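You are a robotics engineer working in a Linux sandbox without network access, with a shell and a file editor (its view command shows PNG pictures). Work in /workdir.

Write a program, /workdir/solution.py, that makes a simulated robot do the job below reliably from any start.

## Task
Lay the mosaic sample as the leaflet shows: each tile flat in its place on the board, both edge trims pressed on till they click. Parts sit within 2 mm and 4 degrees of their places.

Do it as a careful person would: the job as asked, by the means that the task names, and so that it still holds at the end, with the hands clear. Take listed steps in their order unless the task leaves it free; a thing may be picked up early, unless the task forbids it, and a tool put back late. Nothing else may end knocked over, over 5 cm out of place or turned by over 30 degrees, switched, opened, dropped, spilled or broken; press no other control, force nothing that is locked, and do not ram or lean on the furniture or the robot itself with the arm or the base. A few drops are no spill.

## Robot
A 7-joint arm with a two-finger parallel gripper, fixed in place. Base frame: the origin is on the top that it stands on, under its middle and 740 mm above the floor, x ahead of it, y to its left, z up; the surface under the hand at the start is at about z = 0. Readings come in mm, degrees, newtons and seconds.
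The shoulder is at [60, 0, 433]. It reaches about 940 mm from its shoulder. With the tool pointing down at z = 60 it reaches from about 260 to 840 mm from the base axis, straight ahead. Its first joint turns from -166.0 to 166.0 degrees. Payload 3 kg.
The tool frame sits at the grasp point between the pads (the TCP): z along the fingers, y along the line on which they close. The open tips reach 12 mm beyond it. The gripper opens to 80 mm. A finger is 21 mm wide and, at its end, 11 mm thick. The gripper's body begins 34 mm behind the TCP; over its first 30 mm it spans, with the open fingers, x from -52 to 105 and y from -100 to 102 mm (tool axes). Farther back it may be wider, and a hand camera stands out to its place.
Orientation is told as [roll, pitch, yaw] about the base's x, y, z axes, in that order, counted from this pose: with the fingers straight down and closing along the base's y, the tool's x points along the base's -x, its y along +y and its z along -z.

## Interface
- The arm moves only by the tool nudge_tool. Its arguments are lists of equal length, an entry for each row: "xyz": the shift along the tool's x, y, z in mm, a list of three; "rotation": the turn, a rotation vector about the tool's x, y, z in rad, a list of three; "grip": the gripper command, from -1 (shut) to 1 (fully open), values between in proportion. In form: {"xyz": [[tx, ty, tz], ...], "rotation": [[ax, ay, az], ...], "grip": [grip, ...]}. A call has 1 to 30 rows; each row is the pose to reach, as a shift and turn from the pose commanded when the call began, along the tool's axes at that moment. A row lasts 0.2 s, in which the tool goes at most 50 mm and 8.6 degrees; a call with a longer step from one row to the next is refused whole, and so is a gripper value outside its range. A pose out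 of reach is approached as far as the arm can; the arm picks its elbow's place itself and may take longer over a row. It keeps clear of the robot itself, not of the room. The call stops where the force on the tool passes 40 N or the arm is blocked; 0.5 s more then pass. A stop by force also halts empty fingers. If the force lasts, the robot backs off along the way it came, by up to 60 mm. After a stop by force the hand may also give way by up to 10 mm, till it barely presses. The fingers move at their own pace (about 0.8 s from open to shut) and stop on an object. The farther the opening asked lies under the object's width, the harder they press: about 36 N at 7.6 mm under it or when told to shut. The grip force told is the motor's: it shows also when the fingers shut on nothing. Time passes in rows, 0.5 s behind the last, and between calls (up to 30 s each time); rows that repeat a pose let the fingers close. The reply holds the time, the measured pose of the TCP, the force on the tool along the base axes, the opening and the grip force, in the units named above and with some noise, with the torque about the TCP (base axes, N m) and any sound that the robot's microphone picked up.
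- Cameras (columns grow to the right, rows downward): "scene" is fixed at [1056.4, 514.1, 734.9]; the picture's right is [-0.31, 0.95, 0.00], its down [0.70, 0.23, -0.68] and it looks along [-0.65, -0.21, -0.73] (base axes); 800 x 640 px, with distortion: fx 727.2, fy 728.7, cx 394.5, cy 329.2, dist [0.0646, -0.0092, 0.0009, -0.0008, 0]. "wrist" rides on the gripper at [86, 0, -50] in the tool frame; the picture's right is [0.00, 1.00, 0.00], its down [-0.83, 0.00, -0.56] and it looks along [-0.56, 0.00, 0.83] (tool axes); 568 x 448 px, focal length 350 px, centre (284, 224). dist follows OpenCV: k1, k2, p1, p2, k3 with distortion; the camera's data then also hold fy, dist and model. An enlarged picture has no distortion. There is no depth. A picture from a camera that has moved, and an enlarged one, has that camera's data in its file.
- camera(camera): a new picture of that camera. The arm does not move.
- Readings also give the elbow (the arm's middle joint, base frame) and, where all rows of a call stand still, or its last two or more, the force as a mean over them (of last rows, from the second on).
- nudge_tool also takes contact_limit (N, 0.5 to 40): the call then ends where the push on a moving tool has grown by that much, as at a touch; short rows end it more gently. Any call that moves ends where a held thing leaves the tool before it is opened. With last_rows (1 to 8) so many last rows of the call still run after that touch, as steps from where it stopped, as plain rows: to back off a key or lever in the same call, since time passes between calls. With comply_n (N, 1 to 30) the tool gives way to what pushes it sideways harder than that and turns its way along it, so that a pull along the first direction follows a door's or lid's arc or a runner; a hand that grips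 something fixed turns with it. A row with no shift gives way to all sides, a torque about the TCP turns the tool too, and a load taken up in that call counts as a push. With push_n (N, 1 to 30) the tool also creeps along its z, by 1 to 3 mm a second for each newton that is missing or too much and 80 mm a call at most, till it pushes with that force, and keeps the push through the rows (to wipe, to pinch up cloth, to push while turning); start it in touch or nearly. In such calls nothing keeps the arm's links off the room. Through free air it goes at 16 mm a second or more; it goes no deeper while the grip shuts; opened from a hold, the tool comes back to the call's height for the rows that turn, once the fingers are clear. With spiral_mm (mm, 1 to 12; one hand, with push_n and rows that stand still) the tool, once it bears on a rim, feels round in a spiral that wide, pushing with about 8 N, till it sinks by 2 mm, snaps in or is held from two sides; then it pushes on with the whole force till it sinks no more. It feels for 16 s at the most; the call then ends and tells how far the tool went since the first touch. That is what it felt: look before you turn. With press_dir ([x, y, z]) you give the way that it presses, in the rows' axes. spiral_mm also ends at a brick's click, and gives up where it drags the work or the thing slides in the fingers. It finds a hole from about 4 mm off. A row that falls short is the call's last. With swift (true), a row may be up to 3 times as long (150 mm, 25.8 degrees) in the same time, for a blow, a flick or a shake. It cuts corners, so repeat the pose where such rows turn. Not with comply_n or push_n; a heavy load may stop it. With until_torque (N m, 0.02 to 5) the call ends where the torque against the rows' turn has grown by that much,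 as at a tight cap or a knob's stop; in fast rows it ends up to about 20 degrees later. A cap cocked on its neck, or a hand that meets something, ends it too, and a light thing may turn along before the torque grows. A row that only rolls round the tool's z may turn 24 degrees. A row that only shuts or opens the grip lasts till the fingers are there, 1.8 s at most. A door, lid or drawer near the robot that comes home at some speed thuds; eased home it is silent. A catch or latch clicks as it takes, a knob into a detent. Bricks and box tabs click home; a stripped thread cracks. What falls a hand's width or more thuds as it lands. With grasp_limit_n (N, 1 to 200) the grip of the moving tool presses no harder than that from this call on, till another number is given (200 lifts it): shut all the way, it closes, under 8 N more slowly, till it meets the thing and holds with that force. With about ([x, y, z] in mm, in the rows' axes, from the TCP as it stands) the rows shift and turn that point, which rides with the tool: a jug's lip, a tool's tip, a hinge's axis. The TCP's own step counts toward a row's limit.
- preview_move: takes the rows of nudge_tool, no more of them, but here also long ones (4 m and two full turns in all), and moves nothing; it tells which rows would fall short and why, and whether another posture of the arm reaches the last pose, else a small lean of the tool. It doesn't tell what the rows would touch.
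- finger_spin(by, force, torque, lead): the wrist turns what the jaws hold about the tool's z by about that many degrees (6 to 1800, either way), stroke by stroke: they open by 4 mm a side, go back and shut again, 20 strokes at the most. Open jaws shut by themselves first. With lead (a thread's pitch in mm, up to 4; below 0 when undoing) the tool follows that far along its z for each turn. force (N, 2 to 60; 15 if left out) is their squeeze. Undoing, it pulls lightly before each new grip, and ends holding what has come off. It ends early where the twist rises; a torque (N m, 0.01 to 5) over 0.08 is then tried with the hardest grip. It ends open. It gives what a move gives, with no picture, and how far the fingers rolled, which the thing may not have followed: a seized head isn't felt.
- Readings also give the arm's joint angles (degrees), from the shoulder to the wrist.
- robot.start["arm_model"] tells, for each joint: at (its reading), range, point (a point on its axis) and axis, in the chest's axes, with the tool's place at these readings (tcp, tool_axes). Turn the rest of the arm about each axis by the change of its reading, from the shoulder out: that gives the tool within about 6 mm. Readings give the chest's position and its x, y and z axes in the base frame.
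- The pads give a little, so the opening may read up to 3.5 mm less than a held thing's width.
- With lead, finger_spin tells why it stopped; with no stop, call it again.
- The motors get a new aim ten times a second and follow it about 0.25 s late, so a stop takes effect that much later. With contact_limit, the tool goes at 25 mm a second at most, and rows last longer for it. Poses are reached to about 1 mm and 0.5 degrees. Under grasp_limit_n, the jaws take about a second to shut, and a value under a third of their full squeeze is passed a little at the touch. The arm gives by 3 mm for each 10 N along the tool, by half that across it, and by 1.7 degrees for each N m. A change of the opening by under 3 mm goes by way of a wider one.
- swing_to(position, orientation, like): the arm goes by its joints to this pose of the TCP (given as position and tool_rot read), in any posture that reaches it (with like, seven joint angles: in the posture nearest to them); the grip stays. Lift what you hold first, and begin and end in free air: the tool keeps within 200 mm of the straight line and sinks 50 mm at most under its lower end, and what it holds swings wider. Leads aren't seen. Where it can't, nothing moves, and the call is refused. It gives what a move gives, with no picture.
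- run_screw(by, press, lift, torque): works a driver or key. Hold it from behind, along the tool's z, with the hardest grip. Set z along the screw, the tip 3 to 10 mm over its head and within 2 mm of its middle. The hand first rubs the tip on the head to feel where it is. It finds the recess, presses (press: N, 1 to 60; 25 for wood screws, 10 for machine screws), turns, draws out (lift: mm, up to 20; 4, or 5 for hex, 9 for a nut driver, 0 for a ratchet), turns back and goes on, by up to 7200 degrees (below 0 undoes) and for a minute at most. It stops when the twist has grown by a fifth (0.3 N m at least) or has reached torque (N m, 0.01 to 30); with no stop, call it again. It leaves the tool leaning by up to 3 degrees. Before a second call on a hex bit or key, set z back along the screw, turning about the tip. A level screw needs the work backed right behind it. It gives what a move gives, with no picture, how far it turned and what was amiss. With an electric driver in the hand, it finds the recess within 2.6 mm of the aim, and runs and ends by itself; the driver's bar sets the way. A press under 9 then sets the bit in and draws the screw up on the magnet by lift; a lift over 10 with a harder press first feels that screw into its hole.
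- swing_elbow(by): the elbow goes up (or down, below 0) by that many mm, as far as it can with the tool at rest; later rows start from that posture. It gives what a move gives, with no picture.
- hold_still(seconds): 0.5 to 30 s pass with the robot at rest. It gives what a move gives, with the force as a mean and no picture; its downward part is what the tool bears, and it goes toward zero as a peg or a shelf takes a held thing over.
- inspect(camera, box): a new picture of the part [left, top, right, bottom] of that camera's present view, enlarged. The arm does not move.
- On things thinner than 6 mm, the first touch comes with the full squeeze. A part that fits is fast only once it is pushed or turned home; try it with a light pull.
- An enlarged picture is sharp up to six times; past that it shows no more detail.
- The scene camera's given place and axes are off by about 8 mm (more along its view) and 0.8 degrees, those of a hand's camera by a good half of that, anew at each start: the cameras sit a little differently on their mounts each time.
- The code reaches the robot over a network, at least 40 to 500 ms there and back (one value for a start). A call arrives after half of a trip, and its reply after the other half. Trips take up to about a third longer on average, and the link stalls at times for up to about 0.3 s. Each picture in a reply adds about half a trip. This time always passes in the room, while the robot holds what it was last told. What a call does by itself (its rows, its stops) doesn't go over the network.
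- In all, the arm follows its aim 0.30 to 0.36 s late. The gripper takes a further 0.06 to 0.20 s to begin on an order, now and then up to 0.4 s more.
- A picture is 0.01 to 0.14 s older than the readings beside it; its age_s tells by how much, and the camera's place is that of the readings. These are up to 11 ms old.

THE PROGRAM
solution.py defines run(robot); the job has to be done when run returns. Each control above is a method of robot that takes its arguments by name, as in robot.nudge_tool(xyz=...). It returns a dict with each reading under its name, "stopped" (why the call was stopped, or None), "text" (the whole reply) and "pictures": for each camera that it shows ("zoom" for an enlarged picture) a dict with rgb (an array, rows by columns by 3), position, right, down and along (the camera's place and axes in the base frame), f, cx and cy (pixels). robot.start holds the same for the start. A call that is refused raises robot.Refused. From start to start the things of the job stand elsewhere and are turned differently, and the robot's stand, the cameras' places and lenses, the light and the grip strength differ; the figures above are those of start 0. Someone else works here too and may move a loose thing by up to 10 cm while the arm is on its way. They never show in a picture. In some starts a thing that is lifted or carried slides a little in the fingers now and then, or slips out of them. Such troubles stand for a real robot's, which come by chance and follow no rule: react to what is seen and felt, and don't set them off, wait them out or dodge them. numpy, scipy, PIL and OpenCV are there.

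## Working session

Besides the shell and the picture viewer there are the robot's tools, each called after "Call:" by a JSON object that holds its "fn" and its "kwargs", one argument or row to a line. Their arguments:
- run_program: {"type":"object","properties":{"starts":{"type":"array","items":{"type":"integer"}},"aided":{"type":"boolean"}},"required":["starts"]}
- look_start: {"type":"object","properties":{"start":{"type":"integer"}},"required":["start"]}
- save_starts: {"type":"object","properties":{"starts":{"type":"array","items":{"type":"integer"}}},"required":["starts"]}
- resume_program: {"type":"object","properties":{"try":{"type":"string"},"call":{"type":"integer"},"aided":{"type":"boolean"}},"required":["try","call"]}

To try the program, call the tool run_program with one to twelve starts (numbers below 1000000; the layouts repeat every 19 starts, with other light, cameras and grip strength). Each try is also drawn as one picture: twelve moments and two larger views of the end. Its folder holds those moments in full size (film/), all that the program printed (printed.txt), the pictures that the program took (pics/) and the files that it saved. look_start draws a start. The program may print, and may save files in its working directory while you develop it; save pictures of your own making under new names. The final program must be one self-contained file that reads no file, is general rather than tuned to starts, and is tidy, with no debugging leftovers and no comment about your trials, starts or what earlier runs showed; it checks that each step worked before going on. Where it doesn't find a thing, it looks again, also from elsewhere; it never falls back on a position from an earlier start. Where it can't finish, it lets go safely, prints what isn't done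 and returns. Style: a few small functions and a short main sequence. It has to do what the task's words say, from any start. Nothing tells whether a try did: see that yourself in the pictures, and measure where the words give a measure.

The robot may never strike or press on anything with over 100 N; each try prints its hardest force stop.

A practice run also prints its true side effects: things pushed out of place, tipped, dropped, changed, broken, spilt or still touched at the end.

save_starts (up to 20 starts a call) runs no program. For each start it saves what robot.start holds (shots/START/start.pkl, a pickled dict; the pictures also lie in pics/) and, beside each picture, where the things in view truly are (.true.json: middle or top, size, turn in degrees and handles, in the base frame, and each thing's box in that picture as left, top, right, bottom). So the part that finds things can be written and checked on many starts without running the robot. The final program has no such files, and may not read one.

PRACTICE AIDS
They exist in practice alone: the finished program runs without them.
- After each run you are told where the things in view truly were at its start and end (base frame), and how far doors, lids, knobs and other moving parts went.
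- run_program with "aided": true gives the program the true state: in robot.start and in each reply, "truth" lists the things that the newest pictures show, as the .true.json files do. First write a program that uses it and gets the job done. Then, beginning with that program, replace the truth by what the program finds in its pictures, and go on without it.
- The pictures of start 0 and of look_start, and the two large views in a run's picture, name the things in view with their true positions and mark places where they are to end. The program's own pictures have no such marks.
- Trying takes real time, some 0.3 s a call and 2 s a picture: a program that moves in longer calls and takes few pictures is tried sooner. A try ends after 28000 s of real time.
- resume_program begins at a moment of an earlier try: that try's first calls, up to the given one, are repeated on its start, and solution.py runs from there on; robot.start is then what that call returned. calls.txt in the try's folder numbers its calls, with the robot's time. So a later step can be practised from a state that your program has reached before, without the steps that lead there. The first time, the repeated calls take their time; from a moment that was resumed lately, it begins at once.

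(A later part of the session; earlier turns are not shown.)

```bash
cd /workdir/dev; cat src/70_arm.py src/80_bench.py
```

```text
# ---------------------------------------------------------------- the arm
# A spot is an array (x, y, z, yaw, lean) of the hand; its yaw counts on past half a turn.

TOOL_AXES = np.diag([-1.0, 1.0, -1.0, 1.0])
SHOULDER = np.array([60.0, 0.0, 433.0])
TIP = 12.0                   # the fingertips reach this far beyond the grasp point
CARRY = 58.0                 # the hand's height on its way over the table
ROLL_RANGE = (-105, 200)     # the hand's yaw, counted from the arm's direction
NEAR = 300.0                 # within this radius the arm needs its wrist swung to the far side of the hand
STAND = [((-190, -130, 70), (150, 215, 100)), ((-110, -110, 0), (110, 110, 70)),
         ((-110, -95, 100), (135, 95, 520)), ((-190, 125, 100), (-105, 215, 900))]
HAND = np.r_[lattice((-33, -103, 34), (33, 103, 110), 16), lattice((-106, -26, 36), (-33, 26, 100), 16),
             lattice((33, -50, 62), (56, 50, 110), 16), lattice((-60, -60, 110), (60, 60, 290), 40)]


class Trouble(Exception):
    """The job cannot go on."""


def azimuth(point):
    return np.degrees(np.arctan2(point[1] - SHOULDER[1], point[0] - SHOULDER[0]))


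def radius(point):
    return np.hypot(point[0] - SHOULDER[0], point[1] - SHOULDER[1])


def roll_of(spot):
    return spot[3] - azimuth(spot)


def make_spot(point, yaw, lean=0.0):
    """The spot at a point, with the yaw that suits the range of the wrist."""
    middle = azimuth(point) + np.mean(ROLL_RANGE)
    return np.array([*point[:3], middle + wrap(yaw - middle), lean])


def at_height(spot, z):
    return np.r_[spot[:2], z, spot[3:]]


def gate(spot, heading):
    """The spot itself or, near the stand, an upright one further out, where the arm is free to rise and turn."""
    while radius(spot) < 360:
        spot = np.r_[spot[:3] + 10 * frame(yaw=heading)[:3, 0], spot[3], 0]
    return spot


def in_reach(spot, swung=None, near=NEAR):
    """Whether the arm reaches a spot: with its wrist swung round or not, by default as the spot requires."""
    if radius(spot) < NEAR if swung is None else swung:
        return 110 < radius(spot) < 420 and spot[2] < 140
    back = frame(*spot)[:3, 2]
    outward = frame(yaw=azimuth(spot))[:3, 0]
    outward -= back * (outward @ back)
    wrist = spot[:3] + 207 * back - 88 * outward / np.linalg.norm(outward)
    return (np.linalg.norm(wrist - SHOULDER) < 709 and radius(spot) >= near + 25 * (spot[2] > 140)
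            and ROLL_RANGE[0] <= roll_of(spot) <= ROLL_RANGE[1])


def fingers(opening):
    """Points of both fingers with a little room round them, in the hand's frame."""
    x, y, z = lattice((-12, 0, -TIP), (12, 14, 24), 4).T
    finger = np.c_[x, opening / 2 - 1 + y * (1 + (z + TIP) / 40), z]
    return np.r_[finger, finger * (1, -1, 1)]


def line(start, end, step):
    count = int(max(np.linalg.norm(end[:3] - start[:3]) / step, np.linalg.norm(end[3:] - start[3:]) / 7.5)) + 1
    return list(np.linspace(start, end, count + 1)[1:])


def arc(start, end, step):
    """Spots from one to another, swinging round the arm's first joint."""
    first, last = (np.r_[np.radians(azimuth(spot)), radius(spot), spot[2:]] for spot in (start, end))
    path = np.linspace(first, last, int(1.15 * len(line(start, end, step))) + 2)[1:]
    return [np.r_[SHOULDER[0] + r * np.cos(a), SHOULDER[1] + r * np.sin(a), rest] for a, r, *rest in path]


class Arm:
    def __init__(self, robot):
        self.robot, self.reply, self.opening = robot, robot.start, 80.0
        self.sounds = ""
        self.resync()

    @property
    def hand(self):
        """The hand's frame as last measured."""
        roll, lean, yaw = self.reply["tool_rot"]
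        return frame(*self.reply["position"], yaw, lean, roll)

    @property
    def width(self):
        return self.reply["gripper_width"]

    @property
    def side(self):
        """The side to which the wrist is swung round, or 0 for its plain posture."""
        return int(self.reply["joint angles"][4] / 95)

    def resync(self):
        self.aim = self.hand
        self.spot = make_spot(self.aim[:3, 3], *unframe(self.aim)[3:5])

    def rows(self, path):
        steps = [TOOL_AXES @ inverse(self.aim) @ frame(*spot) @ TOOL_AXES for spot in path]
        turns = Rotation.from_matrix([step[:3, :3] for step in steps]).as_rotvec()
        for spot, turn in zip(path, turns):
            if abs(spot[3] - self.spot[3]) > 90 and turn[2] * (spot[3] - self.spot[3]) > 0:
                turn *= 1 - 2 * np.pi / np.linalg.norm(turn)
        return {"xyz": [step[:3, 3].tolist() for step in steps], "rotation": turns.tolist(),
                "grip": [self.opening / 40 - 1] * len(path)}

    def can_follow(self, path):
        thinned = path[::-(len(path) // 30 + 1)][::-1]
        return not self.robot.preview_move(**self.rows(thinned)).get("would fall short")

    def follow(self, path, **options):
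        """Go through the spots; False if something stopped the hand."""
        for first in range(0, len(path), 22):
            piece = path[first:first + 22]
            self.reply = self.robot.nudge_tool(**self.rows(piece), **options)
            self.sounds += str(self.reply.get("heard", ""))
            self.spot, self.aim = piece[-1], frame(*piece[-1])
            if self.reply["stopped"] or np.linalg.norm(self.hand[:3, 3] - self.spot[:3]) > 8:
                self.resync()
                return False
        return True

    @property
    def twisted(self):
        """Whether the elbow or the wrist has wandered sideways, which costs reach and may bring it to the wall."""
        joints = self.reply["joint angles"]
        return abs(joints[2]) > 20 or abs(joints[4] - 150 * self.side) > (25 if self.side else 45)

    def swing(self, spot, side):
        """Go by the joints to an upright spot, with the elbow up and the wrist plain or swung to one side."""
        heading = azimuth(spot)
        like = [heading + 10 * side, 26, 0, 152, 150 * side, 2, 10 * side - roll_of(spot) - 150 * side]
        try:
            self.reply = self.robot.swing_to(position=spot[:3].tolist(), orientation=[0, 0, wrap(spot[3])], like=like)
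        except self.robot.Refused:
            return False
        self.resync()
        return not self.reply["stopped"]

    def untwist(self):
        self.reply = self.robot.swing_elbow(by=200)
        self.resync()
        self.swing(self.spot, 0)

    def move(self, spot, step=30, **options):
        return self.follow(line(self.spot, spot, step) + [spot], **options)

    def rise(self, z):
        return self.move(at_height(self.spot, max(z, self.spot[2])), 15)

    def lower(self, z, force, step=3):
        """Go down to a height; True if the hand met something first."""
        return not self.follow(line(self.spot, at_height(self.spot, z), step), contact_limit=force)

    def grip(self, opening, **options):
        self.opening = min(opening, 80)
        self.follow([self.spot] * 3, **options)

    def settle(self, spot, within, turn=180.0):
        """Ease to a spot again and again, till the readings lie within the given error of it."""
        self.move(spot, 3)
        for attempt in range(40):
            error = unframe(inverse(frame(*spot)) @ self.hand)
            slack = 1 + attempt / 40
            askew = abs(error[3]) > turn * slack
            if (abs(error[:3]) < np.multiply(within, slack)).all() and not askew:
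                return True
            self.aim = self.aim @ frame(*0.15 * error)
            self.follow([spot + (0, 0, 0.5, (-1) ** attempt * 2 * askew, 0)] * (1 + 2 * askew) + [spot])
        return False


# ---------------------------------------------------------------- what the robot knows of the bench

@dataclass(eq=False)
class Part:
    colour: str
    size: tuple
    place: np.ndarray            # its frame when laid, in the board's frame
    pose: np.ndarray = None      # where it lies, if known
    laid: bool = False
    dropped: bool = False        # it may lie anyhow, and its pose is only a guess
    misses: int = 0              # grips that failed on it

    def __str__(self):
        return f"{self.colour} {NAMES[self.size]}"

    def body(self, pose=None, margin=0.0):
        return apply(self.pose if pose is None else pose, lattice(*bounds(self.size, margin), 8))

    def lies_flat(self, pose):
        return abs(self.body(pose)[:, 2].max() - self.size[2]) < 3


class Bench:
    """The board, the leaflet and the parts, kept up to date from the cameras."""

    def __init__(self, robot):
        self.robot, self.arm = robot, Arm(robot)
        self.parts = [Part(colour, size, frame(x, y, BOARD_TOP + size[2], yaw))
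                      for colour, size, (x, y, yaw) in STEPS]
        self.board = self.leaflet = None
        self.held = self.in_hand = None
        self.camera_error = {"wrist": np.eye(4), "scene": np.eye(4)}
        self.mount = inverse(self.arm.hand) @ camera_frame(robot.start["pictures"]["wrist"])
        self.table = None            # a patch known to be table top
        self.record = None           # a spot, and the view of the board from there after the last step
        self.searched = []           # places where a close look did not find the part expected
        self.surveys = 0

    # ---- room

    @property
    def middle(self):
        return apply(self.board, BOARD_MIDDLE)

    def board_points(self, margin=0.0):
        return apply(self.board, BOARD_MIDDLE + lattice(*bounds(BOARD_SIZE, margin), 40))

    def leaflet_points(self):
        face = on_sheet(lattice((-SHEET_WIDTH / 2 - 6, -8), (SHEET_WIDTH / 2 + 6, SHEET_LENGTH + 6), 40))
        return apply(self.leaflet, np.r_[face, lattice((-215, 0, 0), (215, LEAFLET_DEPTH + 5, 0), 40)])

    def over_table(self, points):
        return (self.table.find_simplex(np.reshape(points, (len(points), -1))[:, :2]) >= 0).all()

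    def room(self, points):
        """How far some points stay from the leaflet, the wall behind it and the robot's stand."""
        gaps = [box_distance(points, *box).min() + 8 for box in STAND]
        if self.leaflet is not None:
            x, y, z = apply(inverse(self.leaflet), points).T
            lean = np.radians(SHEET_LEAN)
            outside = [z * np.sin(lean) - y * np.cos(lean), abs(x) - SHEET_WIDTH / 2, z - SHEET_LENGTH * np.cos(lean) - 3]
            gaps += [np.max(outside, 0).min() - 4, LEAFLET_DEPTH + 30 - y.max()]
        return min(gaps)

    def hand_room(self, spot):
        ends = fingers(self.arm.opening)[::7] if self.held is None else self.held.body(self.in_hand)
        return self.room(apply(frame(*spot), np.r_[HAND, ends]))

    def load_height(self, spot):
        """The height of the held part's lowest point."""
        return np.inf if self.held is None else self.held.body(frame(*spot) @ self.in_hand)[:, 2].min()

    def gap(self, points, but):
        """How far some points stay from the board and from all parts but one."""
        things = [(part.pose, part.size) for part in self.parts if part.pose is not None and part is not but]
        things.append((self.board @ frame(*BOARD_MIDDLE), BOARD_SIZE))
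        things.append((self.board @ frame(z=BOARD_TOP + GRID_SIZE[2]), GRID_SIZE))
        things += [(self.board @ frame(x, y, BOARD_TOP + STUD_SIZE[2]), STUD_SIZE)
                   for x in (-STUD_X, STUD_X) for y in (-STUD_Y, STUD_Y)]
        return min(box_distance(apply(inverse(pose), points), *bounds(size)).min() for pose, size in things)

    # ---- moving about

    def ways(self, start, goal):
        """Lists of stops between two spots, low and direct ones first."""
        lowest = max(start[2], goal[2], CARRY)
        for z in [lowest] + [z for z in (130, 220, 330) if z > lowest]:
            if z < 140:
                yield [at_height(start, z), at_height(goal, z)]
            for towards in ([] if self.board is None else [self.middle]) + [None]:
                first, last = (gate(at_height(spot, max(spot[2], CARRY)),
                                    azimuth(spot if towards is None else towards - spot[:3] + SHOULDER))
                               for spot in (start, goal))
                for turning in [None, first, last] if towards is None else [None, first, last, towards]:
                    turn = [] if turning is None else [np.r_[turning[:2], z, spot[3], 0] for spot in (start, goal)]
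                    yield [at_height(start, first[2]), first, at_height(first, z), *turn,
                           at_height(last, z), last, at_height(goal, last[2])]

    def routes(self, goal):
        """Free paths to a spot. Those that carry a part past the table's edge come last."""
        start, known, risky = self.arm.spot, [], []
        room = min(15, self.hand_room(start) - 1, self.hand_room(goal) - 1)
        height = min(34, self.load_height(start) - 1, self.load_height(goal) - 1)
        near = min(NEAR, radius(start) - 25) - 10
        for stops, shape in itertools.product(self.ways(start, goal), (line, arc)):
            legs = [(a, b) for a, b in itertools.pairwise([start, *stops, goal]) if abs(b - a).max() > 0.5]
            path = np.array([spot for leg in legs for spot in shape(*leg, 38)] + [goal])
            if any(old.shape == path.shape and abs(old - path).max() < 20 for old in known):
                continue
            known.append(path)
            if all(in_reach(spot, bool(self.arm.side), near) and self.hand_room(spot) > room
                   and self.load_height(spot) > height for spot in path if abs(spot - start)[:2].max() > 1):
                if self.held is None or self.over_table(path):
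                    yield list(path)
                else:
                    risky.append(list(path))
        yield from risky

    def travel(self, goal, *onward):
        """Move to a spot, provided that the arm can get there and then on to the further spots."""
        for path in itertools.islice(self.routes(goal), 5):
            if self.arm.can_follow(path + list(onward)):
                return self.arm.follow(path + [goal])
        return False

    def swing_wrist(self, side, spot):
        """Swing the hand round the upright forearm, which keeps it level, at a roomy place near a spot."""
        arm, roll, places = self.arm, roll_of(spot), []
        plain = np.clip(roll, ROLL_RANGE[0] + 10, ROLL_RANGE[1] - 10)
        for turn in range(-120, 121, 10):
            heading = azimuth(spot) + turn
            inner, outer, bulge = (np.r_[apply(frame(*SHOULDER[:2], 90, heading), point), heading + yaw, 0] for point, yaw in
                                   (((220, 0, 0), roll), ((400, 0, 0), plain), ((320, 70 * (side or arm.side), 0), plain)))
            room = min(50, *map(self.hand_room, (inner, outer, bulge)))
            places.append((room - abs(turn) / 5 + 10 * (self.held is not None and self.over_table([outer])), inner, outer))
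        _, inner, outer = max(places, key=lambda option: option[0])
        first, last = (inner if swung else outer for swung in (arm.side, side))
        if self.travel(first):
            arm.swing(first, arm.side)
            return side == arm.side or arm.swing(last, side)
        arm.rise(CARRY)
        arm.move(gate(arm.spot, azimuth(outer[:3] - arm.spot[:3] + SHOULDER)), contact_limit=10)
        arm.rise(130)
        upright = make_spot(arm.spot, azimuth(arm.spot) + np.clip(roll_of(arm.spot), *ROLL_RANGE))
        return upright[2] > 100 and arm.swing(upright, 0) and side == 0

    def go(self, goal, *onward):
        """Travel to a spot in the posture that suits it. A swung wrist is kept only for short ways."""
        arm, side = self.arm, -1 if roll_of(goal) > 45 + 10 * self.arm.side else 1
        near = min(map(radius, (goal, *onward))) < NEAR
        if (arm.side == side and (near or self.held is not None) and all(in_reach(spot, True) for spot in (goal, *onward))
                and (abs(goal - arm.spot)[:4] < (250, 250, 250, 50)).all()):
            arrived = self.travel(goal, *onward)
            if arrived or not arm.twisted:
                return arrived
        if arm.side and not self.swing_wrist(0, arm.spot):
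            return False
        if near:
            return self.swing_wrist(side, goal) and self.travel(goal, *onward)
        arrived = self.travel(goal, *onward)
        if not arrived and arm.twisted and self.board is not None:
            arrived = self.swing_wrist(0, arm.spot) and self.travel(goal, *onward)
        if arrived and arm.twisted and goal[2] > 160 and self.hand_room(goal) > 70:
            arm.untwist()
        return arrived

    # ---- looking

    def look(self, camera="wrist", box=None):
        """A new view, with the robot itself and what it holds masked out."""
        height, width = self.robot.start["pictures"][camera]["rgb"].shape[:2]
        picture = self.robot.inspect(camera=camera, box=box or [0, 0, width, height])["pictures"]["zoom"]
        view = View(picture, camera_frame(picture) @ self.camera_error[camera])
        hand, half = self.arm.hand, self.arm.width / 2
        finger = np.r_[lattice((-13, half - 2, -15), (13, half + 15, -15)), lattice((-15, half - 2, 36), (15, half + 36, 36))]
        for side in (1, -1):
            view.hide(apply(hand, finger * (1, side, 1)))
        for box in STAND:
            view.hide(lattice(*box, 50))
        if self.held is not None:
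            view.hide(self.held.body(hand @ self.in_hand, 4))
        if camera == "scene":
            joints = [SHOULDER, self.arm.reply["elbow"], apply(hand, (0, 0, 230))]
            for link in itertools.pairwise(joints):
                view.hide(np.concatenate([lattice(np.subtract(end, 80), np.add(end, 80)) for end in link]))
            view.hide(apply(hand, HAND))
        return view

    def hide_laid(self, view):
        for part in self.parts:
            if part.laid:
                view.hide(part.body(margin=2))
        return view

    def laid_edges(self, eye):
        """The edges of the laid tiles that stand out against the joints, in the board's frame."""
        return [apply(part.place, edge) for part in self.parts if part.laid and part.colour not in ("black", "gold")
                for edge in part_edges(part.size, apply(inverse(part.place), eye))]

    def note_parts(self, view, middle, span):
        """Bring the loose parts' poses up to date from a view; returns the sighting of each one seen."""
        view.hide(self.leaflet_points())
        view.hide(self.board_points(3))
        self.hide_laid(view)
        sightings = find_tiles(view, middle, span) + find_trims(view, middle, span)
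        parts = [part for part in self.parts if not part.laid and part is not self.held]
        costs = []
        for part in parts:
            hidden = part.pose is not None and sample(view.clear, view.project(part.body())).mean() < 0.8
            costs.append([self.misfit(part, seen) for seen in sightings] + [4.5 if hidden else 6.5] * len(parts))
        matched = {parts[row]: sightings[column] for row, column in zip(*linear_sum_assignment(costs))
                   if column < len(sightings)}
        for part, seen in matched.items():
            part.pose = seen.pose if seen.whole else part.pose
        view.sightings = sightings
        return matched

    def misfit(self, part, seen):
        """How badly a sighting suits a part. At its last place glare is forgiven; elsewhere it must be plain."""
        if seen.size != part.size:
            return 100.0
        colour = 1 if part.size == TRIM else np.linalg.norm((seen.colour - COLOURS[part.colour]) / (0.22, 0.07, 0.35))
        moved = 100 if part.pose is None else np.linalg.norm(part.pose[:2, 3] - seen.pose[:2, 3])
        if moved < 25 and seen.score > 0.65:
            return (colour if part.dropped else min(colour, 1.8)) + moved / 50
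        if moved < 180 and seen.score > (0.65 if part.dropped else 0.78) and seen.whole:
            doubt = sum(np.linalg.norm(point - seen.pose[:2, 3]) < 25 for point in self.searched)
            return colour + 2 + 5 * (1 - seen.score) + 2 * doubt
        return 100.0
```

```bash
cd /workdir/dev; cat src/85_look.py
```

```text
# ---------------------------------------------------------------- looking round

def look_spots(bench, point, yaws, offsets, lean=0.0):
    """Reachable spots that face a point from the given (distance, height) offsets, with nothing between."""
    for (distance, z), yaw in itertools.product(offsets, yaws):
        spot = make_spot(at_height(point - distance * frame(yaw=yaw)[:3, 0], z), yaw, lean)
        sight_line = np.linspace((frame(*spot) @ bench.mount)[:3, 3], point, 30)
        if in_reach(spot) and bench.hand_room(spot) > 15 and bench.room(sight_line) > 3:
            yield spot


def go_to_one(bench, spots, tries=6):
    """Move to the first of some spots that the arm can get to."""
    return any(bench.go(spot) for spot in itertools.islice(spots, tries))


def yaws_near(yaw, step=30):
    return yaw + np.array(sorted(range(-180, 180, step), key=abs))


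def find_fixtures(bench):
    """Find the board and the leaflet roughly: with the scene camera, else from over where that points."""
    bench.arm.rise(340)
    views = [bench.look("scene")]
    aim = views[0].point_at(views[0].centre, 0)
    spots = (np.r_[SHOULDER[:2] + reach * frame(yaw=azimuth(aim) + turn)[:2, 0], 340, azimuth(aim) + roll, 0]
             for reach, turn in ((400, 0), (580, 0), (400, -25), (400, 25)) for roll in (0, 90, 180, -90))
    while True:
        for view in views:
            if bench.leaflet is None:
                bench.leaflet = find_pattern(view, LEAFLET_PATTERN)
            if bench.board is None:
                bench.board = find_pattern(view, BOARD_PATTERN)
        if bench.board is not None and bench.leaflet is not None:
            return
        if not go_to_one(bench, spots):
            raise Trouble("the board or the leaflet is nowhere to be seen")
        views = [bench.look("scene"), bench.look()]


def measure_board(bench, mount_spread):
    """Fit the board's frame, and the seat of the hand camera, to views from all sides."""
    views, rolls = [], [-90, 0, 90, 180]
    for roll in rolls if roll_of(bench.arm.spot) < 45 else rolls[::-1]:
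        for offset in ((50, 200), (0, 85)) if roll % 180 or not views else ((0, 85), (50, 200)):
            yaws = azimuth(bench.middle) + roll + np.array([0, 12, -12])
            if go_to_one(bench, look_spots(bench, bench.middle, yaws, [offset])):
                views.append(bench.look())
    rough = [find_pattern(view, BOARD_PATTERN) for view in views if view.camera[2, 3] > 200]
    rough = [unframe(inverse(bench.board) @ pose) for pose in rough if pose is not None]
    if len(views) < 4 or not rough:
        return False
    set_board(bench, bench.board @ frame(*np.median(rough, 0)))
    changes, _, share = fit_edges(
        [(bench.hide_laid(view), board_edges) for view in views],
        lambda c, view: (bench.board @ frame(c[0], c[1], 0, c[2]), view.camera @ frame(*c[3:])),
        np.r_[20, 20, 5, np.repeat([5, 0.6], 3) * mount_spread], (12, 8, 4, 2, 1.2, 1.2), signed=True)
    measure_board.dbg = changes, share, len(views), len(rough)
    if share > 0.6:
        set_board(bench, bench.board @ frame(changes[0], changes[1], 0, changes[2]))
        bench.camera_error["wrist"] = bench.camera_error["wrist"] @ frame(*changes[3:])
    return share > 0.6


def set_board(bench, pose):
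    bench.board = pose
    for part in bench.parts:
        if part.laid:
            part.pose = pose @ part.place


def fit_level(looks, pose, reaches, **options):
    """Slide and turn a frame on the table till its edges fit. Returns it, its errors and the share that fits."""
    changes, errors, share = fit_edges(looks, lambda c, view: (pose @ frame(c[0], c[1], 0, c[2]), view.camera),
                                       np.ones(3) * reaches[0], reaches, **options)
    return pose @ frame(changes[0], changes[1], 0, changes[2]), errors, share


def measure_leaflet(bench):
    yaws = yaws_near(unframe(bench.leaflet)[3] + 90, 20)
    for spot in itertools.islice(look_spots(bench, apply(bench.leaflet, (0, -15, 5)), yaws, [(150, 320), (220, 320)], 10), 4):
        if bench.go(spot):
            view = bench.look()
            rough = find_pattern(view, LEAFLET_PATTERN)
            if rough is not None:
                pose, _, share = fit_level([(view, leaflet_edges)], rough, (8, 5, 4), spacing=10)
                bench.leaflet = pose if share > 0.3 else rough
                return True
    return False


def correct_scene_camera(bench):
    """Shift the scene camera till it sees the board and the leaflet where the hand camera found them."""
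    view = bench.look("scene")
    pairs = [(pattern[0][::10], pose, find_pattern(view, pattern))
             for pattern, pose in ((BOARD_PATTERN, bench.board), (LEAFLET_PATTERN, bench.leaflet))]

    def cost(changes):
        misses = [view.project(apply(pose, points), view.camera @ frame(*changes)) - view.project(apply(seen, points))
                  for points, pose, seen in pairs if seen is not None]
        return np.concatenate([changes / (8, 8, 14, 0.8, 0.8, 0.8)] + [miss.ravel() / 8 for miss in misses])

    bench.camera_error["scene"] = frame(*least_squares(cost, np.zeros(6)).x)
    correct_scene_camera.dbg = unframe(bench.camera_error["scene"]), [seen is not None for _, _, seen in pairs]


def survey(bench, wanted):
    """Look from high up, from one place after another, till the wanted parts are found."""
    lookouts = list(itertools.product((0, 180, 90), (0, -280, 280)))
    for _ in lookouts:
        if all(part.pose is not None for part in wanted):
            break
        turn, along = lookouts[bench.surveys % len(lookouts)]
        bench.surveys += 1
        point = bench.middle + bench.leaflet[:3, :3] @ (along, 80, 0)
        if go_to_one(bench, look_spots(bench, point, yaws_near(azimuth(point) + turn), [(100, 300), (200, 300)])):
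            bench.note_parts(bench.look(), point, 400)
            bench.note_parts(bench.look("scene"), bench.middle, 540)
    return all(part.pose is not None for part in wanted)


def keep_record(bench):
    """Take a view of the board, against which anything that falls on it will show."""
    spots = look_spots(bench, bench.middle, yaws_near(bench.arm.spot[3]), [(60, 200)])
    if not go_to_one(bench, spots):
        raise Trouble("the board cannot be looked over")
    view = bench.look()
    for part in bench.parts:
        if part.pose is not None and not part.laid:
            view.hide(part.body(margin=6))
    bench.record = bench.arm.spot, view


def get_ready(bench):
    find_fixtures(bench)
    aloft = bench.arm.spot
    if not (measure_board(bench, 1) or measure_board(bench, 1)):
        raise Trouble("the board cannot be made out clearly")
    if not measure_leaflet(bench):
        raise Trouble("the leaflet cannot be made out clearly")
    bench.go(aloft)
    correct_scene_camera(bench)
    bench.note_parts(bench.look("scene"), bench.middle, 540)
    survey(bench, bench.parts)
    tiles = [part.body(margin=10) for part in bench.parts if part.pose is not None and part.size != TRIM]
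    bench.table = Delaunay(np.concatenate([*tiles, bench.board_points(), bench.leaflet_points(), [(0, 0, 0)]])[:, :2])
    keep_record(bench)


def sight(bench, part):
    """Measure a loose part from close by. False, and its pose forgotten, if it is not about there."""
    tried = []
    for _ in range(5):
        before = part.pose[:3, 3]
        yaws = [grasp.spot[3] for grasp in grasps(bench, part, part.pose)] + list(yaws_near(bench.arm.spot[3]))
        yaws = [yaw for yaw in yaws if all(abs(wrap(yaw - old)) > 50 for old in tried)]
        offsets = [(0, 90), (45, 130)] * (part.size != TRIM and not tried) + [(45, 170), (110, 190), (150, 240), (220, 240)]
        if not go_to_one(bench, look_spots(bench, before, yaws, offsets), 12):
            break
        view = bench.look()
        seen = bench.note_parts(view, before, 240).get(part)
        if seen is None:
            tried.append(bench.arm.spot[3])
        elif np.linalg.norm(seen.pose[:3, 3] - before) < 25:
            part.pose = seen.pose
            if part.size != TRIM:
                looks = [(view, lambda eye: part_edges(part.size, eye))]
                pose, _, share = fit_level(looks, seen.pose, (3, 2, 1.2), spacing=3)
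                part.pose = pose if share > 0.5 else seen.pose
            sight.dbg = seen.score, seen.whole, seen.colour, part.pose
            return True
        else:
            tried = []
    bench.searched.append(part.pose[:2, 3])
    part.pose = None
    return False


# ---------------------------------------------------------------- finding a part that fell

def change_on_board(bench, part):
    """The rough pose of a part that has come to lie on or against the board since the record, or None."""
    spot, before = bench.record
    if not bench.go(spot):
        return None
    now, ground = bench.look(), ground_grid(bench.middle, 210, 28.0)
    clear = np.all([sample(view.clear, view.project(ground)) > 0.99 for view in (before, now)], 0)
    old, new = (cv2.GaussianBlur(sample(tints(view.rgb), view.project(ground)), (0, 0), 0.8) for view in (before, now))
    change = np.linalg.norm(new - old - np.median((new - old)[clear], 0), axis=2)
    near = box_distance(apply(inverse(bench.board), ground) - BOARD_MIDDLE, *bounds(BOARD_SIZE)) < part.size[0] / 2 + 20
    likeness = np.float32(ramp(change, 0.08, 0.25) * clear * near)
    eye = now.camera[:3, 3] - bench.middle
    score, _, yaw, at = best_stencil(likeness, [part.size], eye[:2] / eye[2])
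    change_on_board.dbg = score
    return frame(*ground[at[1], at[0]], yaw) if score > 0.25 else None


def fit_freely(bench, part, rough):
    """Fit a part's pose, however it may lean, to views from three sides. None if nothing fits."""
    looks, first = [], bench.arm.spot[3]
    offsets = [(70, 200), (130, 220)] if part.size == TRIM else [(10, 120), (60, 150), (130, 200)]
    for turn in (0, 120, 240):
        if go_to_one(bench, look_spots(bench, rough[:3, 3], first + turn + np.array([0, 25, -25]), offsets)):
            view = bench.look()
            looks.append((view, edge_field(view, 2.0)))
    spread = (25, 9, 12, 5, 9, 12) if part.size == TRIM else (9, 9, 12, 14, 24, 24)
    pose, score = search_pose(looks, part.size, rough, spread, 15000) if looks else (None, 0)
    fit_freely.dbg = score, len(looks)
    return pose if score > 0.25 else None


def find_dropped(bench, part):
    """Find how a part lies that slipped out or did not seat: at the board, else on the table."""
    rough = change_on_board(bench, part)
    pose = None if rough is None else fit_freely(bench, part, rough)
    if pose is None and (sight(bench, part) or survey(bench, [part])):
        pose = fit_freely(bench, part, part.pose)
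    if pose is not None:
        x, y, _, yaw, _, _ = unframe(pose)
        part.pose = frame(x, y, part.size[2], yaw) if part.lies_flat(pose) else pose
    part.dropped = part.pose is None
```

```bash
cd /workdir/dev; cat src/90_job.py
```

```text
# ---------------------------------------------------------------- picking up and putting down

SQUEEZE = 15         # newtons
RELEASE = 38.8       # the hand's height with the fingertips just above laid tiles
SKIM = 2.5           # the fingertips keep this far above the table


@dataclass
class Grasp:
    spot: np.ndarray
    opening: float
    width: float = None          # what the fingers should close to; unknown for a rough pinch


def low_spot(point, yaw, lean):
    """The spot over a point in which the lowest corner of the fingertips is as high as that point."""
    corner = apply(frame(lean=lean), (10.5 * np.sign(lean), 0, -TIP))
    return make_spot(at_height(point, point[2] - corner[2]), yaw, lean)


def fits(bench, part, spot, opening, margin=0.0):
    """Whether the hand has room at a low spot, touching nothing but the given part."""
    further = spot + np.r_[margin * frame(yaw=azimuth(spot))[:3, 0], 0, 0]
    hand, tips = (apply(frame(*spot), points) for points in (HAND, fingers(opening)))
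    return (hand[:, 2].min() > 4.5 and in_reach(spot) and in_reach(further) and bench.room(hand) > 6 + margin
            and min(bench.room(tips), bench.gap(tips, part)) > 0.7 + margin / 3 and bench.gap(hand, part) > 5)


def grasps(bench, part, pose, margin=0.0):
    """The square grips on a part that lies flat at a pose, best first. A trim is held so that one end shows."""
    aside, depth = (-14, 5.0) if part.size == TRIM else (0, 6.5)
    found = []
    for quarter, spare in itertools.product((0, 2) if part.size == TRIM else range(4), (14, 8)):
        turned, width = pose @ frame(yaw=90 * quarter) @ frame(aside, 0, -depth), part.size[1 - quarter % 2]
        spot = low_spot(turned[:3, 3], unframe(turned)[3], 0)
        if fits(bench, part, spot, width + spare, margin):
            gap = bench.gap(apply(frame(*spot), fingers(width + spare)), part)
            cost = abs(spot[3] - bench.arm.spot[3]) / 180 + (width > part.size[1]) + 30 / bench.hand_room(spot)
            found.append((cost + (14 - spare) / 3 + 10 / (gap + 3), Grasp(spot, width + spare, width)))
    return [grasp for _, grasp in sorted(found, key=lambda option: option[0])]


def cross_sections(part):
    """Lines across a part that the fingers cannot slide off, as (awkwardness, middle, yaw, width)."""
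    face = lattice((-part.size[0] / 2, -part.size[1] / 2, 0), (part.size[0] / 2, part.size[1] / 2, 0), 1)
    for turn in np.arange(0, 360, 5):
        x, y, _ = apply(frame(yaw=-turn), face).T
        reach = x.max() - 5
        for aside in np.linspace(-reach, reach, 2 * int(min(reach / 3, 8)) + 1):
            core, pad, near = (y[abs(x - aside) < half] for half in (4, 9, 14))
            slope = max(pad.max() - core.max(), core.min() - pad.min()) / 5
            if slope < 0.45 and np.ptp(near) < (30 if part.size == TRIM else 72):
                section = part.pose @ frame(yaw=turn) @ frame(aside, (near.max() + near.min()) / 2)
                top = section[2, 3] - abs(section[2, 1]) * np.ptp(near) / 2
                yield (abs(wrap(turn, 90)) / 12 + 3 * abs(aside) / reach,
                       at_height(section[:3, 3], top), unframe(section)[3], np.ptp(near))


def pinches(bench, part):
    """Rough grips, good enough to move a part: off its middle, askew or leaning. The plainest come first."""
    options = itertools.product((0, 12, -12, 20, -20, -25, 28, 34), cross_sections(part))
    depths = (7.5,) if part.lies_flat(part.pose) else (7.5, 6, 4.5, 3)
    for lean, (_, top, yaw, width) in sorted(options, key=lambda option: abs(option[0]) / 10 + option[1][0]):
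        for depth, spare in itertools.product(depths, (14, 8)):
            spot = low_spot(at_height(top, max(top[2] - depth, SKIM)), yaw, lean)
            if fits(bench, part, spot, width + spare):
                yield Grasp(spot, width + spare)
                break


def is_handy(bench, part, pose):
    """Whether a part at that pose would lie well on the table, where it is easy to grip."""
    return (bench.over_table(part.body(pose)) and radius(pose[:3, 3]) > NEAR + 15
            and bench.room(part.body(pose)) > 20 and bool(grasps(bench, part, pose, 15)))


def pushes(bench, part):
    """Paths along which the shut fingers shove a part over the table, to where it can be gripped."""
    for distance, quarter in itertools.product((30, 45, 60, 80, 110), range(4)):
        facing = part.pose @ frame(yaw=90 * quarter)
        way = np.linspace(0, distance, 12)[:, None] * facing[:3, 0]
        swept = np.concatenate([part.body() + shift for shift in way[1:]])
        if (grasps(bench, part, frame(*way[-1]) @ part.pose, 5) and bench.over_table(swept)
                and bench.gap(swept, part) > 3 and bench.room(swept) > 8):
            behind = at_height(apply(facing, (-part.size[quarter % 2] / 2 - 15, 0, 0)), SKIM)
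            for lean, turn in itertools.product((0, 10, -10, 20, -20), (0, 180, 14, -14, 166, 194)):
                path = [low_spot(behind + shift, unframe(facing)[3] + turn, leaning)
                        for shift, leaning in zip(way, np.linspace(lean, 0, len(way)))]
                if all(fits(bench, part, spot, 0) for spot in path):
                    yield path


def shove(bench, part):
    """Push a part that cannot be gripped out of its corner. False if there is no way to."""
    arm = bench.arm
    arm.opening = 0
    for path in itertools.islice(pushes(bench, part), 10):
        if bench.go(at_height(path[0], path[0][2] + 20), *path):
            arm.grip(0)
            if not arm.lower(path[0][2], 4):
                arm.follow(path, contact_limit=8)
                part.pose = frame(*(arm.spot - path[0])[:2]) @ part.pose
            arm.rise(CARRY)
            return True
    return False


def measure_hold(bench):
    """See how far along the fingers the gripped part sits. False if it does not sit squarely."""
    part = bench.held
    view = bench.look(box=None if part.size == TRIM else [142, 224, 426, 448])
    view.clear[2:-2, 2:-2] = 1
    view.camera = bench.mount @ bench.camera_error["wrist"]
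    spread = np.r_[abs(bench.in_hand[0, :3]) * 9, 0, 0, 0]
    pose, score = search_pose([(view, edge_field(view, 2.0))], part.size, bench.in_hand, spread, 120)
    shift = pose[0, 3] - bench.in_hand[0, 3]
    bench.in_hand[0, 3] += shift if part.size == TRIM or abs(shift) > 1.5 else shift / 2
    measure_hold.dbg = shift, score
    return score > 0.3


def pick(bench, part, grasp):
    """Grip the part below the hand and lift it. True if it sits squarely in the fingers."""
    arm, rough, square = bench.arm, grasp.width is None, False
    arm.grip(grasp.opening)
    if not arm.lower(grasp.spot[2], 4) or not part.lies_flat(part.pose):
        if not rough:
            arm.settle(grasp.spot, (0.6, 0.8, 0.4))
        arm.grip(0, grasp_limit_n=SQUEEZE * (2 if rough and part.size == TRIM else 1))
        if arm.width > 11:
            bench.held, bench.in_hand = part, inverse(arm.hand) @ part.pose
        if arm.width > 11 and not rough and abs(arm.width + 0.8 - grasp.width) < 2:
            x, _, z, yaw, _, _ = unframe(bench.in_hand)
            bench.in_hand = frame(x, 0, z, 90 * round(yaw / 90))
            square = measure_hold(bench)
    if bench.held is None:
        arm.grip(grasp.opening)
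        part.misses += 1
        part.dropped = not part.lies_flat(part.pose) or part.misses % 3 == 0
    arm.rise(max(CARRY, grasp.spot[2] + 35))
    return square


def still_held(bench):
    """False if the hand is empty. A part that has slipped out is expected somewhere below it."""
    if bench.held is not None and bench.arm.width < 8:
        x, y, _, yaw, _, _ = unframe(bench.arm.hand @ bench.in_hand)
        bench.held.pose, bench.held.dropped = frame(x, y, bench.held.size[2], yaw), True
        bench.held = None
    return bench.held is not None


def let_go(bench, pose, spare):
    bench.arm.grip(bench.arm.width + spare)
    bench.held.pose, bench.held = pose, None


def free_patches(bench):
    """Spots and poses for laying the held part on the table, near by and well within reach."""
    part, start, taken = bench.held, bench.arm.spot, []
    roll = roll_of(start)
    options = itertools.product(start[:3] + lattice((-400, -400, 0), (400, 400, 0), 20), (0, 40 * np.sign(45 - roll)), (25, 12))

    def cost(option):
        point, turn, clearance = option
        return np.linalg.norm(point - start[:3]) + 2 * max(abs(radius(point) - 520) - 180, 0) + abs(turn) / 2 - 8 * clearance

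    for point, turn, clearance in sorted(options, key=cost):
        spot = low_spot(at_height(point, SKIM), azimuth(point) + roll + turn, start[4])
        x, y, _, yaw, _, _ = unframe(frame(*spot) @ bench.in_hand)
        pose = frame(x, y, part.size[2], yaw)
        if (np.linalg.norm(point - start[:3]) > 30 and all(np.linalg.norm(point - old) > 50 for old in taken)
                and bench.gap(part.body(pose), part) > clearance and is_handy(bench, part, pose)
                and fits(bench, part, spot, bench.arm.width + 20)):
            taken.append(point)
            yield spot, pose


def set_down(bench):
    """Lay the held part on a free patch of the table."""
    arm = bench.arm
    for spot, pose in itertools.islice(free_patches(bench), 12):
        arrived = bench.go(at_height(spot, CARRY), spot)
        if arrived:
            arm.lower(spot[2], 4)
        if still_held(bench) and arrived:
            let_go(bench, pose, 14)
        if bench.held is None:
            arm.rise(CARRY)
            return
    raise Trouble(f"there is no room to put the {bench.held} down")


def approach(bench, options):
    """Bring the hand over the first of some grips that the arm can reach, and return that."""
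    for grasp in options:
        bench.arm.opening = min(grasp.opening, 80)
        if bench.go(at_height(grasp.spot, grasp.spot[2] + 24), grasp.spot):
            return grasp
    return None


def fetch(bench, part):
    """One try at getting a part into the hand. True if it sits there squarely."""
    if part.dropped:
        find_dropped(bench, part)
        if part.pose is not None and np.linalg.norm((bench.board @ part.place - part.pose)[:3, 3]) < 3:
            if press_home(bench, part):
                return False
    if not survey(bench, [part]):
        raise Trouble(f"the {part} is nowhere to be seen")
    if part.lies_flat(part.pose) and not sight(bench, part):
        return False
    flat = part.lies_flat(part.pose)
    grasp = approach(bench, grasps(bench, part, part.pose)[part.misses // 2:]) if flat else None
    if grasp is None and flat and part.size == TRIM and shove(bench, part):
        return False
    grasp = grasp or approach(bench, itertools.islice(pinches(bench, part), part.misses // 2, 40))
    if grasp is None and flat:
        shove(bench, part)
    return grasp is not None and pick(bench, part, grasp)


# ---------------------------------------------------------------- laying

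def laying_spots(bench, part, in_hand):
    """The hand's spots that bring a part over its place, those that face the board's middle first."""
    options = []
    for turn in range(0, 360, 90 if part.size[0] == part.size[1] else 180):
        hand = bench.board @ part.place @ frame(yaw=turn) @ inverse(in_hand)
        spot = make_spot(at_height(hand[:3, 3], CARRY), unframe(hand)[3])
        if in_reach(spot) and bench.hand_room(at_height(spot, RELEASE)) > 7:
            options.append((abs(spot[3] - bench.arm.spot[3]) / 4 + apply(inverse(hand), bench.middle)[0], spot))
    return [spot for _, spot in sorted(options, key=lambda option: option[0])]


def board_in_place(bench):
    """Check the board from where the hand is; if it has moved, find it anew and return False."""
    view = bench.look()
    looks = [(bench.hide_laid(copy.deepcopy(view)), board_edges), (view, bench.laid_edges)]
    pose, errors, share = fit_level(looks, bench.board, (4, 2, 1.2), signed=True)
    moved = abs(unframe(inverse(bench.board) @ pose)[[0, 1, 3]])
    board_in_place.dbg = moved, errors, share
    if share > 0.6 and (moved < 1 + 2 * errors).all():
        return True
    if not measure_board(bench, 0.1):
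        bench.board = None
        find_fixtures(bench)
        if not measure_board(bench, 0.1):
            raise Trouble("the board cannot be made out clearly")
    keep_record(bench)
    return False


def feel_height(arm, point, force):
    """Press the shut fingertips down on a point; returns how far above it they meet something."""
    spot = np.r_[point[:2], point[2] + TIP, arm.spot[3:]]
    arm.move(at_height(spot, arm.spot[2]))
    arm.lower(spot[2] - 4 - 0.3 * force, force, 1.5)
    height = arm.hand[2, 3] - spot[2]
    arm.rise(spot[2] + max(height, 0) + 8)
    return height


def rub_in(arm, point):
    """Circle lightly on a tile that rides on a rib, so that it slides into its pocket."""
    spot = np.r_[point[:2], point[2] + TIP - 1.3, arm.spot[3:]]
    circles = [spot + np.r_[apply(frame(yaw=turn), (min(1 + turn / 360, 3), 0, 0)), 0, 0] for turn in range(0, 1080, 30)]
    arm.follow(line(arm.spot, spot, 3) + circles + [spot])
    arm.rise(spot[2] + 8)


def press_home(bench, part):
    """Press on a part at its place, a trim till it clicks, and feel whether it lies at its proper height."""
    arm, pose = bench.arm, bench.board @ part.place
    arm.opening = 0
    arm.rise(CARRY - 6)
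    if not go_to_one(bench, [make_spot(at_height(pose[:3, 3], CARRY - 6), yaw) for yaw in yaws_near(arm.spot[3], 90)]):
        return False
    arm.grip(0)
    if part.size == TRIM:
        heights = [feel_height(arm, apply(pose, (x, 0, 0)), 20) for x in (0, -STUD_X, STUD_X)]
        part.laid = max(heights[1:]) < 0.9 and min(heights) > -1.5
    else:
        heights = [feel_height(arm, pose[:3, 3], 4)]
        while 0.8 <= heights[-1] < 6 and len(heights) < 3:
            rub_in(arm, pose[:3, 3] + (0, 0, heights[-1]))
            heights.append(feel_height(arm, pose[:3, 3], 4))
        part.laid = abs(heights[-1]) < 0.8
    press_home.dbg = heights, arm.sounds
    arm.sounds = ""
    part.pose, part.dropped = pose, not part.laid
    arm.rise(CARRY)
    return part.laid


def carry(bench, part):
    """Bring the held part over its place; returns the hand's spot there, or None."""
    for _ in range(3):
        for spot in laying_spots(bench, part, bench.in_hand):
            arrived = bench.go(spot, at_height(spot, RELEASE))
            if not still_held(bench):
                return None
            if arrived:
                if board_in_place(bench):
                    return spot
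                break
        if not still_held(bench):
            return None
    return None


def thread_on(arm, spot):
    """Lower a trim till its holes take the studs, shifting it lengthways while it only stands on them."""
    for shift in (0, -1.3, 1.3, -2.6, 2.6, 0):
        arm.settle(at_height(spot, RELEASE + 4) + np.r_[shift * frame(*spot)[:3, 0], 0, 0], (0.4, 0.35, 0.5))
        arm.lower(RELEASE - 0.3, 4, 1)
        thread_on.dbg = shift, arm.hand[2, 3]
        if arm.hand[2, 3] < RELEASE + 1 or arm.width < 8:
            return


def place(bench, part):
    """Lower the held part to its place, let it drop in and press it home."""
    arm, spot = bench.arm, carry(bench, part)
    if spot is None:
        return
    arm.settle(spot, (1.5, 1.5, 1.5), 0.25 if part.size == TRIM else 0.5)
    if arm.lower(RELEASE + (4 if part.size == TRIM else 1), 4) and arm.spot[2] > RELEASE + 5:
        arm.rise(CARRY)
        return
    if part.size == TRIM:
        thread_on(arm, spot)
    else:
        arm.settle(at_height(spot, max(RELEASE, arm.spot[2] - 1)), (0.35, 0.35, 0.4))
    let_go(bench, bench.board @ part.place, 7)
    arm.rise(CARRY - 6)
    press_home(bench, part)


def lay(bench, part):
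    """Lay one part, starting over whenever a step has not worked."""
    for _ in range(14):
        if fetch(bench, part):
            place(bench, part)
        if still_held(bench):
            set_down(bench)
        if part.laid:
            keep_record(bench)
            return
    raise Trouble(f"the {part} could not be laid")


def check_work(bench):
    """Feel over the finished mosaic once more; a part that does not lie home no longer counts as laid."""
    board_in_place(bench)
    for part in bench.parts:
        press_home(bench, part)


def stand_clear(bench):
    """Put down whatever is still in the hand, and take the hand up."""
    if still_held(bench):
        bench.arm.lower(SKIM + TIP, 4)
        let_go(bench, None, 14)
    bench.arm.rise(CARRY + 20)
    if bench.record is not None:
        bench.go(bench.record[0])


def run(robot):
    bench = Bench(robot)
    try:
        get_ready(bench)
        for _ in range(3):
            for part in bench.parts:
                if not part.laid:
                    lay(bench, part)
            check_work(bench)
            if all(part.laid for part in bench.parts):
                break
    except (Trouble, robot.Refused) as trouble:
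        print("Stopped:", trouble)
    stand_clear(bench)
    left = [str(part) for part in bench.parts if not part.laid]
    print("Not laid: " + ", ".join(left) if left else "All tiles and both trims are laid.")
```

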